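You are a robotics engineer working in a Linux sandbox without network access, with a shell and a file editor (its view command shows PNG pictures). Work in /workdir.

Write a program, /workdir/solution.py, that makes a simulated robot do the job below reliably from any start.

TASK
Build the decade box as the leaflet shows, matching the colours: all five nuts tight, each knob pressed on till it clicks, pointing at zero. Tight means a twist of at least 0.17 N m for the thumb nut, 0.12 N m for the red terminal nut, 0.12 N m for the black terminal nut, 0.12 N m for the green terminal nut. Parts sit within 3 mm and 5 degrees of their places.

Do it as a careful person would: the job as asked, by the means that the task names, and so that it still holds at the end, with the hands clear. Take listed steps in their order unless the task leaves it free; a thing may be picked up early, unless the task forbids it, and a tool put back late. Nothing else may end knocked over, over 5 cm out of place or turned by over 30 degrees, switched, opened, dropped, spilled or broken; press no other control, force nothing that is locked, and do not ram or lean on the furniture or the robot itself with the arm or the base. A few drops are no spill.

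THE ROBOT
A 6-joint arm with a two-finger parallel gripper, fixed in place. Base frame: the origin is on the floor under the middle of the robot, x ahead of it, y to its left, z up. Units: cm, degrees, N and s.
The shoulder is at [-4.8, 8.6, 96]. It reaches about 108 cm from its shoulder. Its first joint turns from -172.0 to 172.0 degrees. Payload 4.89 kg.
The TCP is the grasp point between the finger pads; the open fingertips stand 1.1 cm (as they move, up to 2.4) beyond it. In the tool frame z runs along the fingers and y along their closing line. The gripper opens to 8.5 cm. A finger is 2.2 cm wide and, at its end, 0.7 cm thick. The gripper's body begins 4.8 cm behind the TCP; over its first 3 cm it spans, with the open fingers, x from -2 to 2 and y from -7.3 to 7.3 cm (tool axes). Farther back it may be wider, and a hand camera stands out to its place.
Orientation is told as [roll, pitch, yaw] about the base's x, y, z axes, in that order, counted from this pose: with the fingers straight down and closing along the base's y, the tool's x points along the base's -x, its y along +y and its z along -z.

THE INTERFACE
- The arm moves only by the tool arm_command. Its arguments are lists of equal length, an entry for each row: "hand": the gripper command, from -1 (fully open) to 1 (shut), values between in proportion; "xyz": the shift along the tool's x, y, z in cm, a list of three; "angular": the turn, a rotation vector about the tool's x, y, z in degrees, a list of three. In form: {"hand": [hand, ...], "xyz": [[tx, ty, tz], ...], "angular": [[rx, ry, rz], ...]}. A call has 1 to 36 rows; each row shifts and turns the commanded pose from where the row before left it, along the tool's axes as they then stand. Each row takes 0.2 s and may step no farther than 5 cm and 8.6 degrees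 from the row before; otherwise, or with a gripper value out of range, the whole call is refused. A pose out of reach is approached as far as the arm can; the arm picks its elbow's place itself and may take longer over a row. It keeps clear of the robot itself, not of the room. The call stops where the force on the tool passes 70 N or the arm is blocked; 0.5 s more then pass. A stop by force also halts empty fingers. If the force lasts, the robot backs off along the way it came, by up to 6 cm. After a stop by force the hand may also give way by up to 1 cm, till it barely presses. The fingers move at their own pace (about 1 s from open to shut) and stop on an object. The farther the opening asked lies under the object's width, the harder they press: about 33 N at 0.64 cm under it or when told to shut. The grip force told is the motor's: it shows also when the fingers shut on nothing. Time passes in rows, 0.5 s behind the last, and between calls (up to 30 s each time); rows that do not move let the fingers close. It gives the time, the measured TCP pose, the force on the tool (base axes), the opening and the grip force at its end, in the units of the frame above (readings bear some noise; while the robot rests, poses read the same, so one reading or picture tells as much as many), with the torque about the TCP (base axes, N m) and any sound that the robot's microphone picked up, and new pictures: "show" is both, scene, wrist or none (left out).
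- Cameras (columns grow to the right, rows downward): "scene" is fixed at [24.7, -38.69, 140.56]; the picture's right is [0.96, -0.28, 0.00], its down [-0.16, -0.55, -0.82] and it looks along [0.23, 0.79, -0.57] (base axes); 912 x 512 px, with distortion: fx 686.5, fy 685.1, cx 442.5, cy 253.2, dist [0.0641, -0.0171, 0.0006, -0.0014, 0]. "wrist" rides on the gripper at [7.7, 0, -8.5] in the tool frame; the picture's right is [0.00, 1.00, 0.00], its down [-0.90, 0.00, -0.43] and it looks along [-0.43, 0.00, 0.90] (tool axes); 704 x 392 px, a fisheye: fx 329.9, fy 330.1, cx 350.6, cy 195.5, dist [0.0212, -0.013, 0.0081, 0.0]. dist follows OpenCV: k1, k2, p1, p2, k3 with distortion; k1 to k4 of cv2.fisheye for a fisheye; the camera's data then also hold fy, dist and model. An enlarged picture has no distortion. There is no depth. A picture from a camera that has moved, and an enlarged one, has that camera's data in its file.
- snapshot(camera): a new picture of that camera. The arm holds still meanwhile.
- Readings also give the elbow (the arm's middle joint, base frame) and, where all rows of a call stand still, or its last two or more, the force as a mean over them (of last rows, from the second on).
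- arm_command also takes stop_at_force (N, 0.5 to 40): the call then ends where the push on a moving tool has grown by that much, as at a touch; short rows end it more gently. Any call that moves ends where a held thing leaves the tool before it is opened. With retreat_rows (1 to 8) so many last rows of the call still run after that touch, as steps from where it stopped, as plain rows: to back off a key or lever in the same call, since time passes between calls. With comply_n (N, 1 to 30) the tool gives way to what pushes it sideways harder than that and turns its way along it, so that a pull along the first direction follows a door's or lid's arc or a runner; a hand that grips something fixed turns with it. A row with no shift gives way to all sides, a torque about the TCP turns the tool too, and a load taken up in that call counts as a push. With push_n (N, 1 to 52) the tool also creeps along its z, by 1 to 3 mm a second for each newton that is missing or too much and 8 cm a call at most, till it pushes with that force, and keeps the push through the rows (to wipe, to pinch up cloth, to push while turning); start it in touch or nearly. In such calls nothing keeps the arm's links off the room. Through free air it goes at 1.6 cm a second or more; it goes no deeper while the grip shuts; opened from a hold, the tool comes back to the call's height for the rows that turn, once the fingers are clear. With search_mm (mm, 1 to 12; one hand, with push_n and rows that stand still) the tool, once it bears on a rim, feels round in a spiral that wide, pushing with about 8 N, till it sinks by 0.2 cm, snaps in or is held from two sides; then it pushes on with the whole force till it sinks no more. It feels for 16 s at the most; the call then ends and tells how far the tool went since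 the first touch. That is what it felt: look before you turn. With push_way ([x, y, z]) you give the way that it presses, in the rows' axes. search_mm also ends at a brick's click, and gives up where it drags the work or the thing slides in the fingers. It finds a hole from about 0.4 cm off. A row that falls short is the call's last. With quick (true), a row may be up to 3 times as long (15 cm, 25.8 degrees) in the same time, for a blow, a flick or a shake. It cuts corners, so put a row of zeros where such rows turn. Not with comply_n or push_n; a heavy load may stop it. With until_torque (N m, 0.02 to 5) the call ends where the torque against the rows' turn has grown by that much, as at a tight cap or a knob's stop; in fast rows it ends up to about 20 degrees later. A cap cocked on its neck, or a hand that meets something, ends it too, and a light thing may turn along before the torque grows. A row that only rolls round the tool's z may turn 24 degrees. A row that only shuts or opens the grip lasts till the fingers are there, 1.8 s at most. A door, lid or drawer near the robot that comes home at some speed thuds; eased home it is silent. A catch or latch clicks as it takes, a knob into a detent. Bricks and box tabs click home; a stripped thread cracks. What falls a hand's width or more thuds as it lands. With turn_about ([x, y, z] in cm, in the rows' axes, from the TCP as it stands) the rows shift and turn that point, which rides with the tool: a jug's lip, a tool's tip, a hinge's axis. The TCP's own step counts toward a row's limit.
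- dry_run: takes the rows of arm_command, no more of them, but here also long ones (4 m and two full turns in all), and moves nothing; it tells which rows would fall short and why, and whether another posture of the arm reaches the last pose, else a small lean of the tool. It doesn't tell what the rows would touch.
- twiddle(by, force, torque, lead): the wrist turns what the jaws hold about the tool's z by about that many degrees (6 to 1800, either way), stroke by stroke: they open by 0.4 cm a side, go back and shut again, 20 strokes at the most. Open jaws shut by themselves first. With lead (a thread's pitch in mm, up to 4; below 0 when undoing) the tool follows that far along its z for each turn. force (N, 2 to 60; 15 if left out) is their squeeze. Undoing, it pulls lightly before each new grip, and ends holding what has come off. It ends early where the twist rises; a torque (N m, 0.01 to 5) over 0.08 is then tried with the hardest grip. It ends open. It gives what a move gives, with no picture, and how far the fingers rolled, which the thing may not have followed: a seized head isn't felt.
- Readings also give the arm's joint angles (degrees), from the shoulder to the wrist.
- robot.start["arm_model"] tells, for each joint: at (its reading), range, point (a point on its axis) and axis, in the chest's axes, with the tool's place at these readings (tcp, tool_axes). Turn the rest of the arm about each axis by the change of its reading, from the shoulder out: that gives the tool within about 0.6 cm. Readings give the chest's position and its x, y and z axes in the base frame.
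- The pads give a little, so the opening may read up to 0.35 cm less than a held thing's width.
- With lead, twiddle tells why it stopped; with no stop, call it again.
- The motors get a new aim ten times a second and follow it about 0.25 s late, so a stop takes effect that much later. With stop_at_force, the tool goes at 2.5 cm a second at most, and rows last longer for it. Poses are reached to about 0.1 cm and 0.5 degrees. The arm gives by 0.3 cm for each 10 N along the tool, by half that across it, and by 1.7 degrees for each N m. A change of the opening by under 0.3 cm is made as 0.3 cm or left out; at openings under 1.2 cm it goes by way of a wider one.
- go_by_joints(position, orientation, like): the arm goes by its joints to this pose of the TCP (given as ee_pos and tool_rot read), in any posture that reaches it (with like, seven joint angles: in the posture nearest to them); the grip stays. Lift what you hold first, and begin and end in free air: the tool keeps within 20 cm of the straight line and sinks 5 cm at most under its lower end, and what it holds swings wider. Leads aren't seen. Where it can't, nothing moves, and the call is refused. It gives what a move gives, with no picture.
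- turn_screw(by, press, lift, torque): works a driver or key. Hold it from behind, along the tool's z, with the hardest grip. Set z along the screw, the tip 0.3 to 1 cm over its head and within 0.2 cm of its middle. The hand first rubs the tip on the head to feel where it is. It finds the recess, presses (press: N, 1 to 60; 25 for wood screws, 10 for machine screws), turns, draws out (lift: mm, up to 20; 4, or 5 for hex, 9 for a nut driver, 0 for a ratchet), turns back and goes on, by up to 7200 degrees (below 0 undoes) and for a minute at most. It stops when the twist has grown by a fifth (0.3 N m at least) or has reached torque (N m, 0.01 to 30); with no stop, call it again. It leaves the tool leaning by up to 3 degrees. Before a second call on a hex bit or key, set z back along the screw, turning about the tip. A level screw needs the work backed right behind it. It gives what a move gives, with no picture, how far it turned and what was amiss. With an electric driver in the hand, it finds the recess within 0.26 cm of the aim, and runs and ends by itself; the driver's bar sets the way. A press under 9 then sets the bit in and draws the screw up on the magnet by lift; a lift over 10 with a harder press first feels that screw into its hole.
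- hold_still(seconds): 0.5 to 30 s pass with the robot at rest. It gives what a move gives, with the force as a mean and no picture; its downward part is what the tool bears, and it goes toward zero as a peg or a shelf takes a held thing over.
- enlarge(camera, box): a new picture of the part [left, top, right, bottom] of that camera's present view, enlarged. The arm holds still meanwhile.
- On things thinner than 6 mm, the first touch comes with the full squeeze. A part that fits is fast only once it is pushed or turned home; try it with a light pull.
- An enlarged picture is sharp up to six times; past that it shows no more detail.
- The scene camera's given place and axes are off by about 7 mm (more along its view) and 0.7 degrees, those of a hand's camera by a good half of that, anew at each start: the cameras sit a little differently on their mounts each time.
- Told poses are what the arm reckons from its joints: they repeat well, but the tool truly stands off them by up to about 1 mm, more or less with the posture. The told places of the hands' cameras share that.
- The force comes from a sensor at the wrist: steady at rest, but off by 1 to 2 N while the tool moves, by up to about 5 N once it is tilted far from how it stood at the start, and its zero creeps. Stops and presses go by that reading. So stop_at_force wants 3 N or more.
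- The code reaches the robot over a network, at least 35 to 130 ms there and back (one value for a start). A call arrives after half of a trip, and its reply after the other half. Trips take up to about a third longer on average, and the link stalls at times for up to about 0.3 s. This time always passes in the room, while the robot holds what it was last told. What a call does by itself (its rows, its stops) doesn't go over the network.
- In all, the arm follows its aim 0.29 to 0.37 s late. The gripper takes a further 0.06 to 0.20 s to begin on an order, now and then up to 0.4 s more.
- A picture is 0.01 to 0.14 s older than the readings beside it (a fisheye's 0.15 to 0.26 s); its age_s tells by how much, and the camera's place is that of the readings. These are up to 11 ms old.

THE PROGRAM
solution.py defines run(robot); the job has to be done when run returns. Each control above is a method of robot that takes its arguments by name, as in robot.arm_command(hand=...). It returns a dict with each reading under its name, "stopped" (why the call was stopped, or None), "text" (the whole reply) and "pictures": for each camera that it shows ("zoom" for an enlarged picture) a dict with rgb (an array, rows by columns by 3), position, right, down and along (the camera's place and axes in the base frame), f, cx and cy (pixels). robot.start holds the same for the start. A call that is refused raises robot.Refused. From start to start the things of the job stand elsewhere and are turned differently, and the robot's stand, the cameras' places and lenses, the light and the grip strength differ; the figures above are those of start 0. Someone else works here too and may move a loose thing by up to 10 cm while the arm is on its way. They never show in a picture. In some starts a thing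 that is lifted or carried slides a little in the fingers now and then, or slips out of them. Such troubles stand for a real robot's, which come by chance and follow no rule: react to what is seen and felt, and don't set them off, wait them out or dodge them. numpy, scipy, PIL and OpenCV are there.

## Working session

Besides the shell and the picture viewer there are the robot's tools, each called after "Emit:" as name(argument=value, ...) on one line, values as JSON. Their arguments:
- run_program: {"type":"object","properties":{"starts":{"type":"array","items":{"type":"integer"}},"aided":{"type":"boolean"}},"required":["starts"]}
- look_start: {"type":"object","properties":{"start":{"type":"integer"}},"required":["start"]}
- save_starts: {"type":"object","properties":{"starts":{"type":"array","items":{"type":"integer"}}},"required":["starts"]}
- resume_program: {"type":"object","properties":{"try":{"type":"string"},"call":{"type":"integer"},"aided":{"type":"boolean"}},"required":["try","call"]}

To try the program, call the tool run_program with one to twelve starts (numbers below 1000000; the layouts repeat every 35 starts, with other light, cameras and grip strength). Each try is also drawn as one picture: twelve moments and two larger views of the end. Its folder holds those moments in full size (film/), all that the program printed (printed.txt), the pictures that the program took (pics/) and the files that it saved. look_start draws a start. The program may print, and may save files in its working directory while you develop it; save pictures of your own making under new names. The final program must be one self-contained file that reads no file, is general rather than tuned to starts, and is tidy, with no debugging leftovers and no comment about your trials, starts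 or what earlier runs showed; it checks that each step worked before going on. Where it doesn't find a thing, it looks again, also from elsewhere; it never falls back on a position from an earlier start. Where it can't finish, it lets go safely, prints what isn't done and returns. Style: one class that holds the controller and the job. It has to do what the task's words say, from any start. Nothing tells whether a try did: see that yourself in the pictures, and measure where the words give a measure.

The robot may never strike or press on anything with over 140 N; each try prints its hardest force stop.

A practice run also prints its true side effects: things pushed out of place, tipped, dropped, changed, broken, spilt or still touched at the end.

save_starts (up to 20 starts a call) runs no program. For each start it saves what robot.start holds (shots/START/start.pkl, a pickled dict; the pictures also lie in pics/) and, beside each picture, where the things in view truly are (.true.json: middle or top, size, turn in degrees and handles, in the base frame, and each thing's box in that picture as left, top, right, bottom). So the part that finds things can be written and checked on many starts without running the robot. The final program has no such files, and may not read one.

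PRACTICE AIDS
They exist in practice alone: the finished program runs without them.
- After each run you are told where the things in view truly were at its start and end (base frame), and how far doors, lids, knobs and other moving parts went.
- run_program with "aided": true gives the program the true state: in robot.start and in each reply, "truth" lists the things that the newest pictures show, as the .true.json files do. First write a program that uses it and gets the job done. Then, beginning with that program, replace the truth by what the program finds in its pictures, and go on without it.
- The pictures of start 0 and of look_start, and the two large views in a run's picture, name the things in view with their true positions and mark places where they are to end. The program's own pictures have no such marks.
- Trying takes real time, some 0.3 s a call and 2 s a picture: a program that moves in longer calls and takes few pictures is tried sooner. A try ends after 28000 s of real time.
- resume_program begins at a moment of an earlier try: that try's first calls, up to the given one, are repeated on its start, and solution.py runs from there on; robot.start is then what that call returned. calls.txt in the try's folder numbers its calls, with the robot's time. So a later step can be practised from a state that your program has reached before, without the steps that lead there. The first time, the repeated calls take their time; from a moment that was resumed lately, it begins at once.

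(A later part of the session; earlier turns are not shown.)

```bash
cd /workdir && cat src/a_geometry.py src/b_models.py src/c_pictures.py
```

```text
"""Builds the decade box: switch decks, dial panel, thumb nuts, collars, terminal nuts, knobs.

Units are cm, degrees and N. A pose is a 4 x 4 matrix in the base frame. Things are modelled as
stacks of cylinders and boxes, and are found by matching those models to the wrist pictures.
A step that goes wrong raises RuntimeError; the robot then looks round afresh and tries it again.
"""
from types import SimpleNamespace

import cv2
import numpy as np
from scipy import ndimage
from scipy.optimize import least_squares, linear_sum_assignment
from scipy.spatial.transform import Rotation

# ---------------------------------------------------------------- geometry

UP = np.array([0.0, 0.0, 1.0])
FINGERS_DOWN = np.diag([-1.0, 1.0, -1.0, 1.0])


def pose(xyz=(0, 0, 0), yaw=0.0, turn=(0, 0, 0)):
    """The pose at xyz, turned by the rotation vector `turn` and then by yaw about z."""
    out = np.eye(4)
    out[:3, :3] = (Rotation.from_euler("z", yaw, degrees=True)
                   * Rotation.from_rotvec(turn, degrees=True)).as_matrix()
    out[:3, 3] = xyz
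    return out


def shifted(frame, shift):
    out = frame.copy()
    out[:3, 3] += shift
    return out


def apply(frame, points):
    return np.asarray(points, float) @ frame[:3, :3].T + frame[:3, 3]


def inverse(frame):
    return np.linalg.inv(frame)


def turn_of(frame):
    return Rotation.from_matrix(frame[:3, :3]).as_rotvec(degrees=True)


def yaw_of(frame):
    return np.degrees(np.arctan2(-frame[0, 1], frame[1, 1]))


def tilt_of(frame):
    return np.degrees(np.arccos(np.clip(frame[2, 2], -1, 1)))


def wrap(angle):
    return (angle + 180) % 360 - 180


def heading(angle):
    return np.array([np.cos(np.radians(angle)), np.sin(np.radians(angle)), 0.0])


def bearing_of(vector):
    return np.degrees(np.arctan2(vector[1], vector[0]))


def length(vector):
    return np.linalg.norm(vector, axis=-1)


def grid(half_x, half_y, step):
    """Level offsets that fill a rectangle about the origin, as an array of rows by columns by 3."""
    xs, ys = (step * np.arange(-round(h / step), round(h / step) + 1) for h in (half_x, half_y))
    x, y = np.meshgrid(xs, ys, indexing="ij")
    return np.stack([x, y, 0 * x], axis=-1)


def peaks(score, spacing, least):
    """The indices of the local maxima of a map, the highest first."""
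    cells = np.argwhere((score == ndimage.maximum_filter(score, spacing)) & (score > least))
    return [tuple(cell) for cell in cells[np.argsort(-score[tuple(cells.T)])]]


# ---------------------------------------------------------------- models of the things

PAINTS = {"red": (175, 40, 35), "yellow": (200, 160, 30), "green": (35, 135, 65),
          "blue": (35, 70, 180), "brass": (170, 125, 25), "black": (48, 46, 46),
          "hole": (8, 8, 8), "white": (215, 212, 200), "metal": (130, 130, 130),
          "board": (45, 105, 60), "steel": (55, 68, 82), "bench": (112, 134, 145),
          "hand": (25, 25, 25)}
PAINT_NAMES = list(PAINTS)
PAINT_LOGS = np.log(np.array(list(PAINTS.values())) + 25.0)

DIALS = {"red": (-6.9, 2.2), "yellow": (-2.3, 2.2), "green": (2.3, 2.2), "blue": (6.9, 2.2)}
POSTS = {"red": (-4.2, -3.2), "black": (0.0, -3.2), "green": (4.2, -3.2)}
STUDS = [(-9.1, -3.6), (9.1, -3.6)]
HANDLES = [(-10.1, 2.2), (10.1, 2.2)]
BOARD_TOP, SEAT_TOP, RIM, PANEL_TOP, STUD_TOP, SHAFT_TOP, POST_TOP = 0.7, 1.2, 4.4, 4.6, 5.6, 6.0, 6.7
PANEL_REST, HANDLE_TOP = 1.4, 2.8
PITCH, THREAD = 0.08, 2160  # a nut's lead for each turn, and the degrees that it takes to run it down
LEAFLET_SLOPE = 65          # the leaflets lean back and rise no more steeply than this
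SLANTS = (0, -15, 15, -30, 30, -40, 40, -50)                # of the fingers to the axis of a part that stands
FALLEN_SLANTS = (40, 50, 70, 90, 110, 130, 140, 160, 180)   # and of one that doesn't

# For each kind: its width in the grip, the fingertips' height over its foot, and the height of its foot
# in the case where it meets its pin or seat, where it stops when lowered lightly, and where it is home.
KINDS = {"deck": dict(width=2.18, grip=2.4, meets=SEAT_TOP, stops=BOARD_TOP, home=BOARD_TOP),
         "panel": dict(width=0.6, grip=0.45, meets=POST_TOP, stops=RIM, home=RIM),
         "thumb nut": dict(width=2.38, grip=0.65, meets=STUD_TOP, stops=5.1, home=PANEL_TOP, tight=0.17),
         "collar": dict(width=1.87, grip=0.3, meets=POST_TOP, stops=PANEL_TOP, home=PANEL_TOP),
         "terminal nut": dict(width=1.79, grip=0.7, meets=POST_TOP, stops=6.3, home=5.8, tight=0.12),
         "knob": dict(width=2.5, grip=0.5, meets=SHAFT_TOP, stops=4.88, home=4.78)}


def disc(paint, radius, bottom, top, at=(0, 0)):
    return SimpleNamespace(round=True, paint=PAINT_NAMES.index(paint),
                           middle=np.array([*at, (bottom + top) / 2]),
                           half=np.array([radius, radius, (top - bottom) / 2]))


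def block(paint, half, bottom, top, at=(0, 0)):
    return SimpleNamespace(round=False, paint=PAINT_NAMES.index(paint),
                           middle=np.array([*at, (bottom + top) / 2]),
                           half=np.array([*half, (top - bottom) / 2]))


def part_shape(kind, colour):
    """A part that stands on its foot. A deck's key lies along -y, a knob points along +y."""
    if kind == "panel":
        return panel_shape()
    if kind == "deck":
        return [block(colour, (1.485, 1.485), 0.06, 0.7), block(colour, (0.48, 0.36), 0.06, 0.68, (0, -1.83)),
                disc(colour, 1.25, 0.7, 2.0), disc("white", 1.44, 2.0, 2.22),
                disc("metal", 1.08, 2.22, 3.44), disc(colour, 0.893, 3.44, 3.46),
                disc("metal", 0.297, 3.46, 5.25)]
    if kind == "knob":
        return [disc(colour, 1.385, 0.02, 0.25), disc(colour, 1.225, 0.25, 1.7), disc("black", 0.99, 1.72, 1.75),
                block("white", (0.09, 0.6), 1.76, 1.79, (0, 0.68)),
                block("metal", (0.085, 0.06), 0.25, 1.76, (0, 1.22)), disc("hole", 0.32, 0, 0.02)]
    foot, radius, top = {"collar": (0.02, 0.935, 1.2), "terminal nut": (0.32, 0.885, 2.08),
                         "thumb nut": (0.6, 1.175, 1.61)}[kind]
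    stem = [] if kind == "collar" else [disc("brass", 0.65, 0.02, foot)]
    return stem + [disc(colour, radius, foot, top), disc("hole", 0.278, 0, top + 0.02)]


def ways_to_rest(kind, shape):
    """How a part can rest over the origin: on its foot first, then on its side, top along x, or upside down."""
    if kind == "panel":
        return [pose([0, 0, height], turn=(tilt, 0, 0)) for height in (0, 2, 4) for tilt in (0, -12, 12, -24, 24)]
    ways = {"deck": [(92, 0), (92, 180), (92, 270), (112, 90)], "collar": [(90, 0)]}.get(kind, [(90, 0), (180, 0)])
    return [np.eye(4), *(tipped(shape, tilt, spin) for tilt, spin in ways)]


def ways_to_lean(kind, shape):
    """How a part may have come to lean on something, or to stop on an edge."""
    if kind == "deck":
        return [tipped(shape, tilt, spin) for tilt in (50, 25, 72) for spin in (0, 90, 180, 270)]
    return [tipped(shape, tilt, 0) for tilt in (45, 135)]


def tipped(shape, tilt, spin):
    frame = pose(turn=(0, tilt, 0)) @ pose(yaw=spin)
    return shifted(frame, -footing(shape, frame))


def footing(shape, frame):
    """The point under the bulk of a shape at the level of its lowest edge."""
    bulk = np.average([solid.middle for solid in shape], axis=0, weights=[solid.half.prod() for solid in shape])
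    lowest = apply(frame, outline(shape, UP, 0.3)[0])[:, 2].min() if tilt_of(frame) > 0.1 else frame[2, 3]
    return np.array([*apply(frame, bulk * UP)[:2], lowest])


def shape_at(shape, offset):
    return [SimpleNamespace(**{**vars(solid), "middle": solid.middle + offset}) for solid in shape]


def make_part(kind, colour, seat):
    """A part of the job; `seat` is its place in the case's frame."""
    shape = part_shape(kind, colour)
    return SimpleNamespace(
        kind=kind, name=f"{colour} {kind}", seat=seat, shape=shape, top=2 * bounds(shape)[0][2],
        rests=ways_to_rest(kind, shape), leans=ways_to_lean(kind, shape),
        look={"brass": "yellow", "black": "dark"}.get(colour, colour), keyed=kind in ("deck", "panel", "knob"),
        pose=None,              # while it is loose
        upset=False,            # it may have fallen over, or onto something
        last_seen=None,         # where it last stood, or slipped out of the fingers
        not_at=[],              # places where it was looked for in vain
        blocked=[],             # grips that the hand couldn't get to
        turned=0.0,             # how far a nut has been run down
        placed=False, fastened=False, done=False, **KINDS[kind])


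def list_parts():
    """The parts in the leaflet's order."""
    return [*(make_part("deck", colour, at) for colour, at in DIALS.items()),
            make_part("panel", "white", (0, 0)),
            *(make_part("thumb nut", "brass", at) for at in STUDS),
            *(make_part(kind, colour, at) for kind in ("collar", "terminal nut") for colour, at in POSTS.items()),
            *(make_part("knob", colour, at) for colour, at in DIALS.items())]


def grip_at(tips, width, detours):
    """A grip with the fingertips at this pose; `detours` tells how often the part must then be put down."""
    return SimpleNamespace(tool=tips @ pose([0, 0, -fingertip(width)]), width=width, detours=detours)


def side_grips(part, stands):
    """Grips across the part's axis, in its frame. Shallow ones serve by walls and at the arm's full stretch."""
    grips = []
    for slant in SLANTS if stands else [side * slant for slant in FALLEN_SLANTS for side in (-1, 1)]:
        across, along = np.sin(np.radians(abs(slant))), np.cos(np.radians(slant))
        beyond, height = min(1.1 * across, 0.8), part.grip + 1.1 * across
        if not stands:
            radius = 1.35 if part.kind == "deck" else part.width / 2
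            beyond = min(beyond, max(0, radius - 0.15 - 1.1 * abs(along)))
        if not stands and part.kind != "deck":
            height = 0.05 + 1.1 * across if along > 0 else part.top - 0.2 - 1.1 * across
        elif along < -0.1:
            continue
        deep = pose([np.sign(slant) * beyond, 0, height], turn=(0, -slant, 0)) @ FINGERS_DOWN
        lower = 0.1 if part.kind == "deck" else part.grip - 0.2
        shallow = shifted(deep, [-0.7 * np.sign(slant), 0, -lower]) if stands else deep @ pose([0, 0, -0.3])
        detours = np.interp(abs(slant), [0, 1, 50, 51, 140, 141], [0, 1, 1, 1.5, 1.5, 2])
        for tips, extra in [(deep, 0), (shallow, 0.3)] if slant else [(deep, 0)]:
            grips += [grip_at(pose(yaw=spin) @ tips, part.width, detours + extra) for spin in range(0, 360, 5)]
    return grips


def rough_grips(part):
    """Grips that only serve to move a fallen part into the open: by its two ends, or a deck by its base."""
    pinches = [(pose([0, 0, part.top / 2], turn=(90, 0, 0)), part.top)]
    if part.kind == "deck":
        pinches += [(pose([0, 0, 0.5], 90), 2.97), (pose([0, -0.35, 0.5]), 3.68)]
    return [grip_at(pinch @ pose(turn=(0, swing, 0)) @ pose([0, 0, beyond], flip), width, 3 - beyond)
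            for pinch, width in pinches for swing in range(0, 360, 10) for flip in (0, 180) for beyond in (0.6, 0.2)]


def handle_grips(panel):
    return [grip_at(pose([x, 0.6, panel.grip], yaw) @ FINGERS_DOWN, panel.width, 0)
            for x, _ in HANDLES for yaw in (90, -90)]


def case_shape():
    shape = [block("steel", (11, 0.12), 0, RIM, (0, y)) for y in (-5.48, 5.48)]
    shape += [block("steel", (0.12, 5.6), 0, RIM, (x, 0)) for x in (-10.88, 10.88)]
    shape += [block("board", (10.76, 5.36), 0, BOARD_TOP)]
    for colour, (x, y) in DIALS.items():
        shape += [block(colour, (1.85, 0.15), BOARD_TOP, SEAT_TOP, (x, y + 1.7))]
        for side in (-1, 1):
            shape += [block(colour, (0.15, 1.85), BOARD_TOP, SEAT_TOP, (x + 1.7 * side, y)),
                      block(colour, (0.5, 0.15), BOARD_TOP, SEAT_TOP, (x + 1.07 * side, y - 1.7))]
    for at in POSTS.values():
        shape += [disc("metal", 0.6, BOARD_TOP, RIM - 0.01, at), disc("white", 0.6, RIM - 0.01, RIM, at)]
    return shape + [disc("metal", 0.5, BOARD_TOP, RIM, at) for at in STUDS] + pin_shape()


def pin_shape():
    """The threaded ends of the posts and studs, which stand out of the panel."""
    return [*(disc("brass", 0.24, RIM, POST_TOP - 0.1, at) for at in POSTS.values()),
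            *(disc("metal", 0.24, RIM, STUD_TOP - 0.1, at) for at in STUDS)]


def panel_shape():
    shape = [block("white", (11, 5.6), 0, 0.2)]
    for colour, (x, y) in DIALS.items():
        shape += [disc("hole", 0.41, 0.2, 0.202, (x, y)), block(colour, (1.59, 0.35), 0.2, 0.202, (x, -0.42))]
    shape += [disc("hole", 0.35, 0.2, 0.202, at) for at in [*POSTS.values(), *STUDS]]
    for x, y in HANDLES:
        shape += [block("metal", (0.3, 2.5), HANDLE_TOP - 0.8, HANDLE_TOP, (x, y))]
        shape += [block("metal", (0.3, 0.3), 0.2, HANDLE_TOP - 0.8, (x, y + dy)) for dy in (-2.2, 2.2)]
    return shape


def rest_shape():
    """The wooden H that the panel lies on at first, in the panel's frame."""
    strips = [block("brass", (0.6, 4.8), -PANEL_REST, 0, (x, -0.35)) for x in (-5.5, 5.5)]
    return [*strips, block("brass", (4.9, 0.8), -PANEL_REST, -0.9, (0, -0.35))]


def fingertip(opening):
    """How far the fingertips stand beyond the TCP."""
    return np.interp(opening, [0, 2, 3.2, 4.5, 6.5, 8.5], [2.4, 2.43, 2.35, 2.19, 1.8, 1.1])


def finger_shape(opening):
    """What the fingers hide from the wrist camera, in the tool frame."""
    tip, shape = fingertip(opening), []
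    for side in (-1, 1):
        shape += [block("hand", (1.2, 0.45), tip - 3.8, tip + 0.1, (0, side * (opening / 2 + 0.42))),
                  block("hand", (1.0, 0.75), tip - 3.8, tip - 0.2, (0, side * (opening / 2 + 0.9))),
                  block("hand", (2.1, 2.2), -9, tip - 3.2, (0, side * (opening / 2 + 2.2)))]
    return shape


def hand_points(opening):
    """Points that fill the hand and its camera, in the tool frame."""
    tip, face = fingertip(opening), opening / 2
    solids = [block("hand", (2, 6.5), -10, tip - 6), disc("hand", 3.9, -28, -7),
              block("hand", (1.3, 1.4), -10.6, -7.7, (7.7, 0)), block("hand", (0.6, 1.4), -11.4, -9.2, (9.5, 0)),
              block("hand", (1.1, 4.2), -11.5, -7, (-4.2, 0))]
    for side in (-1, 1):
        solids += [block("hand", (1.1, 0.375), tip - 3.8, tip, (0, side * (face + 0.375))),
                   block("hand", (0.8, 0.3), tip - 3.8, tip - 0.7, (0, side * (face + 1.05))),
                   block("hand", (1.9, 1.65), tip - 6, tip - 3.9, (0, side * (face + 1.65)))]
    return fill(solids)


def fill(shape):
    """A few points in each solid of a shape, its corners or rim among them."""
    points = []
    for solid in shape:
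        axes = [np.linspace(-1, 1, 2 + int(np.sqrt(4 * half))) for half in solid.half]
        unit = np.stack(np.meshgrid(*axes), axis=-1).reshape(-1, 3)
        if solid.round:
            unit[:, :2] /= np.maximum(length(unit[:, :2]), 1)[:, None]
        points.append(solid.middle + unit * solid.half)
    return np.concatenate(points)


def bounds(shape):
    """The middle of a shape and the radius of a ball that holds it."""
    low = np.min([solid.middle - solid.half for solid in shape], axis=0)
    high = np.max([solid.middle + solid.half for solid in shape], axis=0)
    return (low + high) / 2, length(high - low) / 2


def gaps(scene, points, most=3.0):
    """How far each point is from the nearest solid in a list of (shape, pose); below zero inside."""
    gap = np.full(points.shape[:-1], float(most))
    for shape, frame in scene:
        middle, radius = bounds(shape)
        near = length(points - apply(frame, middle)) < radius + most
        local, least = apply(inverse(frame), points[near]), gap[near]
        for solid in shape if near.any() else []:
            beyond = abs(local - solid.middle) - solid.half
            if solid.round:
                beyond[:, 0], beyond[:, 1] = length((local - solid.middle)[:, :2]) - solid.half[0], -np.inf
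            least = np.minimum(least, length(np.maximum(beyond, 0)) + np.minimum(beyond.max(axis=1), 0))
        gap[near] = least
    return gap


def cast(scene, origin, rays, shrink=0.0):
    """For each ray: the paint of what it meets first in a list of (shape, pose), and how far off."""
    paint, depth = np.full(len(rays), PAINT_NAMES.index("bench")), np.full(len(rays), np.inf)
    for shape, frame in scene:
        start, way = apply(inverse(frame), origin), frame[:3, :3].T @ rays.T + 1e-12
        middle, radius = bounds(shape)
        within_sight = ((middle - start) @ way) ** 2 > length(middle - start) ** 2 - radius ** 2
        for solid in shape if within_sight.any() else []:
            offset, half = start - solid.middle, np.maximum(solid.half - shrink, 0)
            slabs = (-half - offset)[:, None] / way, (half - offset)[:, None] / way
            near, far = np.minimum(*slabs).max(axis=0), np.maximum(*slabs).min(axis=0)
            if solid.round:
                a, b = way[0] ** 2 + way[1] ** 2, offset[:2] @ way[:2]
                gap = b * b - a * (offset[:2] @ offset[:2] - half[0] ** 2)
                root = np.sqrt(np.maximum(gap, 0))
                near, far = np.maximum(near, (-b - root) / a), np.minimum(far, (-b + root) / a)
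            hit = (near < far) & (near > 0) & (near < depth)
            paint[hit], depth[hit] = solid.paint, near[hit]
    return paint, depth


def outline(shape, eye, spacing):
    """Points on the edges of a shape as seen from `eye`, and the edges' directions there."""
    points, tangents = [], []

    def add_line(a, b):
        count = int(length(b - a) / spacing)
        points.extend(a + (b - a) * (i + 0.5) / count for i in range(count))
        tangents.extend([(b - a) / max(length(b - a), 1e-9)] * count)

    for solid in shape:
        middle, half = solid.middle, solid.half
        levels = [half[2] * UP, -half[2] * UP] if half[2] > 0.02 else [half[2] * UP]
        if solid.round:
            angles = np.linspace(0, 2 * np.pi, max(32, int(6.3 * half[0] / spacing)), endpoint=False)
            ring = np.stack([np.cos(angles), np.sin(angles), 0 * angles], axis=1)
            for level in levels:
                points.extend(middle + level + half[0] * ring)
                tangents.extend(np.cross(UP, ring))
            to_eye = (eye - middle)[:2]
            spread = np.degrees(np.arccos(min(1, half[0] / max(length(to_eye), 1e-9))))
            for side in (-1, 1):
                flank = middle + half[0] * heading(bearing_of(to_eye) + side * spread)
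                add_line(flank - half[2] * UP, flank + half[2] * UP)
        else:
            corners = [middle + half * signs for signs in ((1, 1, 0), (-1, 1, 0), (-1, -1, 0), (1, -1, 0))]
            for level in levels:
                for i in range(4):
                    add_line(corners[i - 1] + level, corners[i] + level)
    return np.array(points), np.array(tangents)


# ---------------------------------------------------------------- pictures

LOOKS = ("bench", "red", "yellow", "green", "blue", "shade", "dark", "light", "grey")
LIKENESS = np.array([                                   # how well each look suits each paint
    [-1, 1, -1, -1, -1, -0.3, 0.1, 0, 0.1],             # red
    [-1, -1, 1, -1, -1, -0.3, 0.1, 0, 0.1],             # yellow
    [-1, -1, -1, 1, -1, -0.1, 0.1, 0, 0.1],             # green
    [-1, -1, -1, -1, 1, -0.1, 0.1, 0, 0.1],             # blue
    [-1, -1, 1, -1, -1, -0.3, 0.1, 0, 0.1],             # brass
    [-1, -0.5, -0.5, -0.5, -0.5, 0.2, 1, 0, 0.5],       # black
    [-0.3, 0, 0, 0, 0, 0.5, 1, -0.3, 0.3],              # hole
    [-1, -0.3, -0.3, -0.3, -0.3, -0.5, -0.5, 1, 0.5],   # white
    [-0.3, 0, 0, 0, 0, 0.3, 0.5, 0.8, 0.8],             # metal
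    [-1, -1, -1, 1, -1, 0, 0.3, -0.5, 0.3],             # board
    [-0.3, -1, -1, -0.5, -0.5, 1, 1, -0.5, 0.3],        # steel
    [1, -1, -1, -1, -1, 0.6, -0.7, -0.5, 0]])           # bench


def mat_colour(rgb, usual=None):
    """The colour of the bench mat: the bluest broad surface that isn't dark, or the usual if none is like it."""
    pixels = rgb[::4, ::4].reshape(-1, 3) + 4.0
    red, green, blue = np.log(pixels).T
    cast_of = blue - red
    alike = (abs(green - red - 0.7 * cast_of) < 0.07) & (cast_of < 0.5) & (pixels[:, 0] < 250) & (pixels[:, 1] > 55)
    if usual is not None:
        alike &= cast_of > np.log(usual[2] / usual[0]) - 0.2
    if alike.mean() < 0.05:
        return np.array(PAINTS["bench"], float) if usual is None else usual
    alike &= green > np.percentile(green[alike], 50) - 0.4
    alike &= abs(cast_of - np.percentile(cast_of[alike], 70)) < 0.1
    unclipped = alike & (pixels[:, 2] <= max(250, np.percentile(pixels[alike, 2], 20)))
    return np.median(pixels[alike, 0]) * np.median(pixels[unclipped] / pixels[unclipped, :1], axis=0)


def classify(rgb, mat):
    """The look of each pixel, once exposure and colour cast are evened out on the bench mat."""
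    rgb = cv2.GaussianBlur(rgb.astype(np.float32), (0, 0), 0.6) + 4
    ratio, clipped = rgb / mat, rgb > 252
    ratio = np.where(clipped & clipped[..., 2:], np.maximum(ratio, ratio[..., :1]), ratio)
    log_r, log_g, log_b = np.moveaxis(np.log(ratio), 2, 0)
    even = ratio * PAINTS["bench"]
    r, g, b = np.moveaxis(even, 2, 0)
    r = np.where(clipped[..., 0], np.maximum(r, g), r)
    tint = np.hypot(log_r - log_g, log_b - log_g)
    plain = (tint < 0.11 - 0.1 * np.maximum(log_r, 0)) & (log_g > -0.45) & (log_g < 0.35) & ~clipped[..., 0]
    rules = [ndimage.binary_opening(plain, np.ones((3, 3))),
             (r > 1.3 * np.maximum(g, b) + 4) & (g - b < 0.35 * (r - b)),
             (np.minimum(r, g) > 1.3 * b + 5) & (r > 0.92 * g),
             g > 1.12 * np.maximum(r, b) + 3,
             (b > 1.27 * g + 5) & (b > 1.55 * r),
             (tint < 0.13) & (log_g < -0.3),
             even.max(axis=2) < 90,
             (even.min(axis=2) > 138) | (rgb.min(axis=2) > 235)]
    return np.select(rules, range(len(rules)), LOOKS.index("grey")).astype(np.uint8)


def make_view(picture, mount, blinds=(), usual_mat=None):
    """A picture with its camera's pose, corrected for how the camera sits on its mount."""
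    left, _, right = np.linalg.svd(np.array([picture["right"], picture["down"], picture["along"]]).T)
    told = pose(picture["position"])
    told[:3, :3] = left @ right
    logs = np.log(cv2.GaussianBlur(picture["rgb"].astype(np.float32), (0, 0), 0.8) + 25)
    mat = mat_colour(picture["rgb"], usual_mat)
    return SimpleNamespace(told=told, frame=told @ mount, logs=logs, mat=mat, looks=classify(picture["rgb"], mat),
                           focal=np.array([picture["f"], picture.get("fy", picture["f"])]),
                           centre=np.array([picture["cx"], picture["cy"]]), blinds=list(blinds),
                           fisheye=picture["dist"] if picture.get("model") == "fisheye" else None)


def project(view, points):
    local = apply(inverse(view.frame), points)
    flat = local[..., :2] / np.maximum(local[..., 2:], 1e-3)
    if view.fisheye is not None:
        r = np.maximum(length(flat), 1e-9)
        angle = np.arctan(r)
        flat *= (angle / r * np.polyval([*view.fisheye[::-1], 1], angle * angle))[..., None]
    return flat * view.focal + view.centre


def in_picture(view, pixels, margin=2):
    inside = ((pixels > margin) & (pixels < np.array(view.looks.shape[::-1]) - 1 - margin)).all(axis=-1)
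    return inside if view.fisheye is None else inside & (length(pixels - view.centre) < 1.05 * view.focal[0])


def looks_at(view, pixels):
    rows, columns = view.looks.shape
    cells = np.rint(np.clip(pixels, 0, (columns - 1, rows - 1))).astype(int)
    return view.looks[cells[..., 1], cells[..., 0]]


def shows(view, points, *looks):
    """Which of the points are seen against one of these looks."""
    pixels = project(view, points)
    return in_picture(view, pixels) & np.isin(looks_at(view, pixels), [LOOKS.index(look) for look in looks])


def sample(image, pixels):
    """The image's values at a two-dimensional array of pixel positions."""
    pixels = pixels.astype(np.float32)
    return cv2.remap(image, pixels[..., 0], pixels[..., 1], cv2.INTER_LINEAR, borderMode=cv2.BORDER_REPLICATE)


def rays_to(view, points):
    rays = points - view.frame[:3, 3]
    return rays / length(rays)[..., None]


def visible_edges(view, shape, frame, others, spacing):
    """The shape's edge points that should show as a change of colour in this view."""
    eye = view.frame[:3, 3]
    local, tangents = outline(shape, apply(inverse(frame), eye), spacing)
    points = apply(frame, local)
    across = np.cross(rays_to(view, points), tangents @ frame[:3, :3].T)
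    across /= np.maximum(length(across), 1e-9)[:, None]
    scene = [(shape, frame), *others]
    paint_a, paint_b = (cast(scene, eye, rays_to(view, points + step * across))[0] for step in (-0.012, 0.012))
    in_sight = cast(scene, eye, rays_to(view, points), shrink=0.005)[1] > length(points - eye)
    change = PAINT_LOGS[paint_b] - PAINT_LOGS[paint_a]
    grey = change.mean(axis=1, keepdims=True)
    shiny = np.isin(np.stack([paint_a, paint_b]), PAINT_NAMES.index("metal")).any(axis=0)
    change -= grey * np.where(shiny, 1, np.where(length(change - grey) > 0.5, 0.85, 0))[:, None]
    hidden = np.isin(np.stack([paint_a, paint_b]), PAINT_NAMES.index("hand")).any(axis=0)
    keep = (length(change) > 0.45) & in_sight & ~hidden & in_picture(view, project(view, points), 6)
    normals = project(view, points + 0.01 * across) - project(view, points)
    return SimpleNamespace(view=view, local=local[keep], paints=np.stack([paint_a, paint_b], axis=1)[keep],
                           normals=normals[keep] / length(normals[keep])[:, None],
                           change=change[keep] / length(change[keep])[:, None])


def trace_edges(edges, frame, reach):
    """Looks within `reach` cm across each edge for the change of colour that is expected there."""
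    view, points = edges.view, apply(frame, edges.local)
    edges.scale = length(points - view.frame[:3, 3]) / view.focal[0]
    pixels, span = project(view, points), reach / np.median(edges.scale) + 1.5
    steps = np.arange(-span - 1.5, span + 1.6, 0.5)
    strips = sample(view.logs, pixels[:, None] + steps[:, None] * edges.normals[:, None])
    profile = np.einsum("nsc,nc->ns", strips, edges.change)
    rise, steps = profile[:, 6:] - profile[:, :-6], steps[3:-3]
    best = np.clip((rise * np.exp(-0.5 * (steps / span) ** 2)).argmax(axis=1), 1, len(steps) - 2)
    before, peak, after = (rise[np.arange(len(best)), best + i] for i in (-1, 0, 1))
    nudge = np.clip(0.5 * (before - after) / np.minimum(before - 2 * peak + after, -1e-6), -1, 1)
    edges.found = pixels + (steps[best] + 0.5 * nudge)[:, None] * edges.normals
    edges.clear = peak > 0.07


def edge_errors(edges, frame):
    misses = project(edges.view, apply(frame, edges.local)) - edges.found
    return (misses * edges.normals).sum(axis=1) * edges.scale


def fit(views, shape, guess, slack, others=(), reaches=(0.25, 0.12, 0.06, 0.04), spacing=0.1):
    """Refines a pose on the edges in the pictures.

    `slack` tells how far the guess may be off in x, y, z and in turns about these (the shape's axes).
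    The result holds the pose, the share of the expected edges that were seen, and as its
    support the number of edge points that were seen less the number that were missed.
    """
    slack = np.array(slack, float)
    free, change = slack > 0, np.zeros(6)
    result = SimpleNamespace(pose=guess, share=0.0, support=-np.inf, edges=[])

    def moved(values):
        change[free] = values
        return guess @ pose(change[:3], turn=change[3:])

    for reach in reaches:
        seen = [visible_edges(view, shape, result.pose, [*others, *view.blinds], spacing) for view in views]
        seen = [edges for edges in seen if len(edges.local) > 5]
        if not seen:
            return result
        for edges in seen:
            trace_edges(edges, result.pose, reach)
        soft = max(reach / 4, 0.012)

        def cost(values):
            errors = np.concatenate([edge_errors(e, moved(values))[e.clear] for e in seen]) / soft
            return np.concatenate([np.sign(errors) * np.sqrt(np.log1p(errors ** 2)), 3 * values / slack[free]])

        result.pose = moved(least_squares(cost, change[free], x_scale=slack[free], max_nfev=15).x)
    for edges in seen:
        edges.good = edges.clear & (abs(edge_errors(edges, result.pose)) < 0.03 + 0.7 * edges.scale)
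    good = np.concatenate([edges.good for edges in seen])
    result.edges, result.share, result.support = seen, good.mean(), 2 * good.sum() - len(good)
    return result


def best_turn(views, part, guess, others):
    """The pose, turned about the part's axis to where its key or pointer is seen."""
    fits = [fit(views, part.shape, guess @ pose(yaw=yaw), (0.3, 0.3, 0, 0, 0, 15), others, (0.3, 0.12, 0.06))
            for yaw in range(0, 360, 15) if part.keyed]
    return max(fits, key=lambda result: result.support).pose if fits else guess
```

```bash
cd /workdir && cat src/d_finding.py
```

```text
def likeness(view, shape, frame, others, offsets):
    """How much the view looks like the shape among the others, from -1 to 1, at each offset of its pose.

    The result is None where too little of the shape would be in sight.
    """
    middle, radius = bounds(shape)
    centre, eye, step = apply(frame, middle), view.frame[:3, 3], (radius + 0.3) / (14 if radius < 5 else 40)
    if not in_picture(view, project(view, centre)):
        return None
    plane = np.linalg.svd([centre - eye])[2][1:]
    points = centre + grid(radius + 0.3, radius + 0.3, step)[..., :2] @ plane
    paint, depth = cast([(shape, frame)], eye, rays_to(view, points.reshape(-1, 3)))
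    inside = np.isfinite(depth)
    near = (ndimage.distance_transform_edt(~inside.reshape(points.shape[:2])) <= max(1.5, 0.4 / step)).ravel()
    points, paint, depth, inside = points.reshape(-1, 3)[near], paint[near], depth[near], inside[near]
    pixels = project(view, points)
    background, cover = cast([*others, *view.blinds], eye, rays_to(view, points))
    seen = in_picture(view, pixels) & np.where(inside, cover > depth, background != PAINT_NAMES.index("hand"))
    if seen[inside].mean() < 0.6 or seen[~inside].mean() < 0.2:
        return None
    weights = seen * np.where(inside, 0.6 / seen[inside].sum(), 0.4 / seen[~inside].sum())
    shifts = project(view, centre + offsets) - project(view, centre)
    looks = looks_at(view, pixels[seen] + shifts[:, None])
    if (paint[inside] == PAINT_NAMES.index("black")).mean() > 0.6:
        looks[looks == LOOKS.index("shade")] = LOOKS.index("dark")
    behind = LIKENESS[background[seen], looks]
    evidence = LIKENESS[paint[seen], looks] - np.maximum(behind, 0) * np.isfinite(cover[seen])
    return np.where(inside[seen], evidence, behind) @ weights[seen]


def match(views, shape, frames, others, reach, step):
    """The best of these poses, shifted by up to `reach`, as (score, pose), on the views that agree best."""
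    offsets, best = grid(reach, reach, step).reshape(-1, 3), (-1.0, frames[0])
    for frame in frames:
        scores = [likeness(view, shape, frame, others, offsets) for view in views]
        scores = [score for score in scores if score is not None]
        if scores:
            top = np.sort(scores, axis=0)[-4:]
            score = top.sum(axis=0) / max(len(top), min(len(views), 1.5))
            if score.max() > best[0]:
                best = score.max(), shifted(frame, offsets[score.argmax()])
    return best


# ---------------------------------------------------------------- finding the things

def find_plate(views, shape, centre, face, look, rests=(np.eye(4),)):
    """The pose of the panel or the case, by its broad face that lies `face` above its origin, or None."""
    step, candidates = 0.5, []
    ground, cells = centre + grid(60, 60, step), grid(14, 14, step)
    for view in views:
        filled = shows(view, ground + face * UP, look).astype(np.float32)
        bare = shows(view, ground + face * UP, "bench").astype(np.float32)
        scores = []
        for yaw in range(0, 180, 6):
            outside = (abs(apply(pose(yaw=-yaw), cells))[..., :2] - (10.8, 5.4)).max(axis=2)
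            body, rim = outside < 0, (outside > 0.5) & (outside < 2.5)
            scores.append(cv2.filter2D(filled, -1, body / body.sum() - rim / rim.sum())
                          + cv2.filter2D(bare, -1, 0.3 * rim / rim.sum() - body / body.sum()))
        score, turn = np.max(scores, axis=0), 6 * np.argmax(scores, axis=0)
        candidates += [(score[cell], ground[cell], turn[cell]) for cell in peaks(score, 25, 0.3)[:2]]
    for _, place, yaw in sorted(candidates, key=lambda candidate: -candidate[0])[:5]:
        results = []
        for flip in (0, 180):
            frames = [pose(place, yaw + flip + change) @ rest for change in range(-6, 7, 3) for rest in rests]
            guess, tilt = match(views, shape, frames, (), 2.0, 0.5)[1], 15 * (len(rests) > 1)
            result = fit(views, shape, guess, (2, 2, 2, tilt, tilt, 6), (), (1.0, 1.0, 0.6, 0.3, 0.15), 0.4)
            results.append((colours_agree(views, result.pose, shape), result.share, result.pose))
        agreement, share, frame = max(results, key=lambda result: result[0] + result[1])
        if share > (0.28 if agreement > 0.3 else 0.55):
            return frame
    return None


def colours_agree(views, frame, shape):
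    """The share of the shape's red, yellow and blue marks that the best view shows in their places."""
    marks = [solid for solid in shape if PAINT_NAMES[solid.paint] in ("red", "yellow", "blue")]
    across = grid(0.8, 0.8, 0.4).reshape(-1, 3) + UP
    return max(np.mean([shows(view, apply(frame, mark.middle + mark.half * across), PAINT_NAMES[mark.paint]).any()
                        for mark in marks]) for view in views)


def turned(rest, place, step, keyed):
    """The poses of a part that rests in this way at this place, `step` degrees apart where that matters."""
    return [pose(place, yaw) @ rest for yaw in (range(0, 360, step) if keyed or 1 < tilt_of(rest) < 179 else [0])]


def identify(views, part, place, others):
    """How well the part, resting near this place, explains the views: (score up to 1, pose)."""
    frames = turned(part.rests[0], place, 30, part.keyed)[:3]
    if part.upset:
        frames += [frame for rest in part.rests[1:3] + part.leans[:1] for frame in turned(rest, place, 45, False)]
    coarse = 0.35 if part.kind == "deck" else 0.2
    score, frame = match(views, part.shape, frames, others, 6 * coarse, coarse)
    if score < 0.33:
        return score / 2, frame
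    place, upright = footing(part.shape, frame), tilt_of(frame) < 1
    frames = [frame for rest in (part.rests[:1] if upright else part.rests[1:] + part.leans[:2])
              for frame in turned(rest, place, 15, part.keyed and upright)]
    score, frame = match(views, part.shape, frames, others, coarse if upright else 0.6, 0.1)
    slack = (0.5, 0.5, 0, 0, 0, 8 * part.keyed) if upright else (0.5, 0.5, 0.5, 8, 8, 0)
    result = fit(views, part.shape, frame, slack, others, (0.3, 0.2), 0.25)
    return (score + result.share) / 2, result.pose


def find_rest(views, part, place, others, bench):
    """The best fit among all the ways that the part may lie near this place, from close views."""
    def merit(result):
        points = apply(result.pose, fill(part.shape))
        sunk = max(bench - points[:, 2].min(), -gaps(others, points).min())
        return result.support - 100 * max(0, sunk - 0.2)

    guesses, reach = [], 0.7 * bounds(part.shape)[1]
    for rest in part.rests + part.leans:
        frames = turned(rest, place, 15, part.keyed)
        guesses += [match(views, part.shape, frames[i:i + 4], others, reach, reach / 9)
                    for i in range(0, len(frames), 4)]
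    guesses = sorted(guesses, key=lambda guess: -guess[0])[:14]
    fits = [fit(views, part.shape, frame, (0.8, 0.8, 0.8, 15, 15, 15 * part.keyed), others,
                (0.5, 0.5, 0.3, 0.15, 0.08, 0.05), 0.15) for _, frame in guesses]
    return max(fits, key=merit)


def belief(part, score, frame):
    """Above zero where a sighting with this score is worth going to.

    Near where a part fell, any spot of its colour is worth a closer look.
    """
    at = footing(part.shape, frame)
    away = 0 if part.last_seen is None else length((at - part.last_seen)[:2])
    if part.upset and part.last_seen is not None and away < 12:
        score = max(score, 0.34 + score / 10)
    doubt = 0.12 * sum(length(at - other) < 2 for other in part.not_at) + np.interp(away, [0, 11, 25], [0, 0.03, 0.15])
    return score - doubt - (0.3 if part.upset else 0.37)


def find_parts(views, floor, parts, others):
    """Sets the pose of each of these parts that is found.

    `floor` holds the points that a part could rest on. Those off the bench count only for upset parts.
    """
    step = length((floor[1, 0] - floor[0, 0])[:2])
    bare = np.max([shows(view, floor, "bench") for view in views], axis=0).astype(float)
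    close, around = (ndimage.uniform_filter(bare, round(size / step)) for size in (1.5, 7))
    on_top, apart = floor[..., 2] > floor[..., 2].min() + 0.1, gaps(others, floor + UP) > 0.7
    in_the_open = around * ((close < 0.75) & (around > 0.3) & apart & ~on_top)
    for look in {part.look for part in parts}:
        alike, places = [part for part in parts if part.look == look], []
        glossy = ["grey", "shade"] if look == "dark" else []
        spots = [shows(view, floor + 0.8 * UP, look, *glossy).astype(float) for view in views]
        spots = [-ndimage.gaussian_laplace(spot, 0.9 / step) * (0.9 / step) ** 2 for spot in spots]
        votes = np.sort(spots, axis=0)[-4:].mean(axis=0)
        cells = peaks(votes * in_the_open, round(3 / step), 0.06)[:30]
        if any(part.upset for part in alike):
            cells += peaks(votes * (on_top & apart), round(3 / step), 0.06)[:6]
        for cell in cells:
            taken = [footing(part.shape, frame) for found in places for part, (score, frame) in zip(alike, found)
                     if score > 0.55]
            if all(length(floor[cell] - place) > 1.8 for place in taken):
                places.append([identify(views, part, floor[cell], others) if part.upset or not on_top[cell]
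                               else (0.0, np.eye(4)) for part in alike])
        scores = np.reshape([[belief(part, *seen) for part, seen in zip(alike, found)] for found in places],
                            (-1, len(alike)))
        for row, column in zip(*linear_sum_assignment(np.maximum(scores, 0), maximize=True)):
            if scores[row, column] > 0:
                alike[column].pose = places[row][column][1]


def sit_of_camera(views, panel):
    """How the camera sits on its mount, and the panel's true pose, from views of it from several sides."""
    shape = panel_shape()
    fits = [fit([view], shape, panel, (2, 2, 2, 3, 3, 3), (), (1.0, 0.6, 0.3, 0.12, 0.06, 0.04), 0.2)
            for view in views]
    seen = [result.edges[0] for result in fits if result.share > 0.6]
    if len(seen) < 4:
        raise RuntimeError("the panel wasn't seen clearly enough to calibrate the camera")

    def unpack(values):
        return pose(values[:3], turn=values[3:6]), panel @ pose(values[6:9], values[9])

    def cost(values):
        mount, frame = unpack(values)
        for edges in seen:
            edges.view.frame = edges.view.told @ mount
        errors = [(edge_errors(edges, frame) / np.maximum(edges.scale, 0.03))[edges.good] for edges in seen]
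        return np.concatenate([*errors, values[:6]])

    return unpack(least_squares(cost, np.zeros(10), loss="soft_l1").x)


def map_obstacles(views, ground, known):
    """A map of the things that have no model: they may reach up to where some view sees the bench behind.

    Gives the distance from them for each cell at each level, and the cells that are bare bench.
    """
    step = length(ground[1, 0] - ground[0, 0])
    levels = np.arange(0, 20, step)
    heights, unseen = np.zeros(ground.shape[:2]), np.ones(ground.shape[:2], bool)
    for level in levels:
        unseen[unseen] = ~np.any([shows(view, ground[unseen] + level * UP, "bench") for view in views], axis=0)
        heights[unseen] = level + step
    bare = ndimage.binary_opening(heights == 0, iterations=3)
    before_the_bench = np.cumsum(bare, axis=0) == 0
    modelled = np.minimum(gaps(known, ground + 0.5 * UP), gaps(known, ground + 1.5 * UP)) < 1.0
    heights[before_the_bench | modelled] = 0
    white = np.max([shows(view, ground, "light") for view in views], axis=0) & (heights > 0)
    leaflet = ndimage.uniform_filter(white - 0.35 * (heights > 0), round(8 / step)) > 0
    slope = 1 + np.tan(np.radians(LEAFLET_SLOPE)) * step * np.cumsum(leaflet & (heights > 0), axis=0)
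    heights[leaflet] = np.minimum(heights, slope)[leaflet]
    solid = ndimage.grey_closing(heights, size=3)[..., None] > levels
    return step * (ndimage.distance_transform_edt(~solid) - ndimage.distance_transform_edt(solid) - 0.5 * ~solid), bare
```

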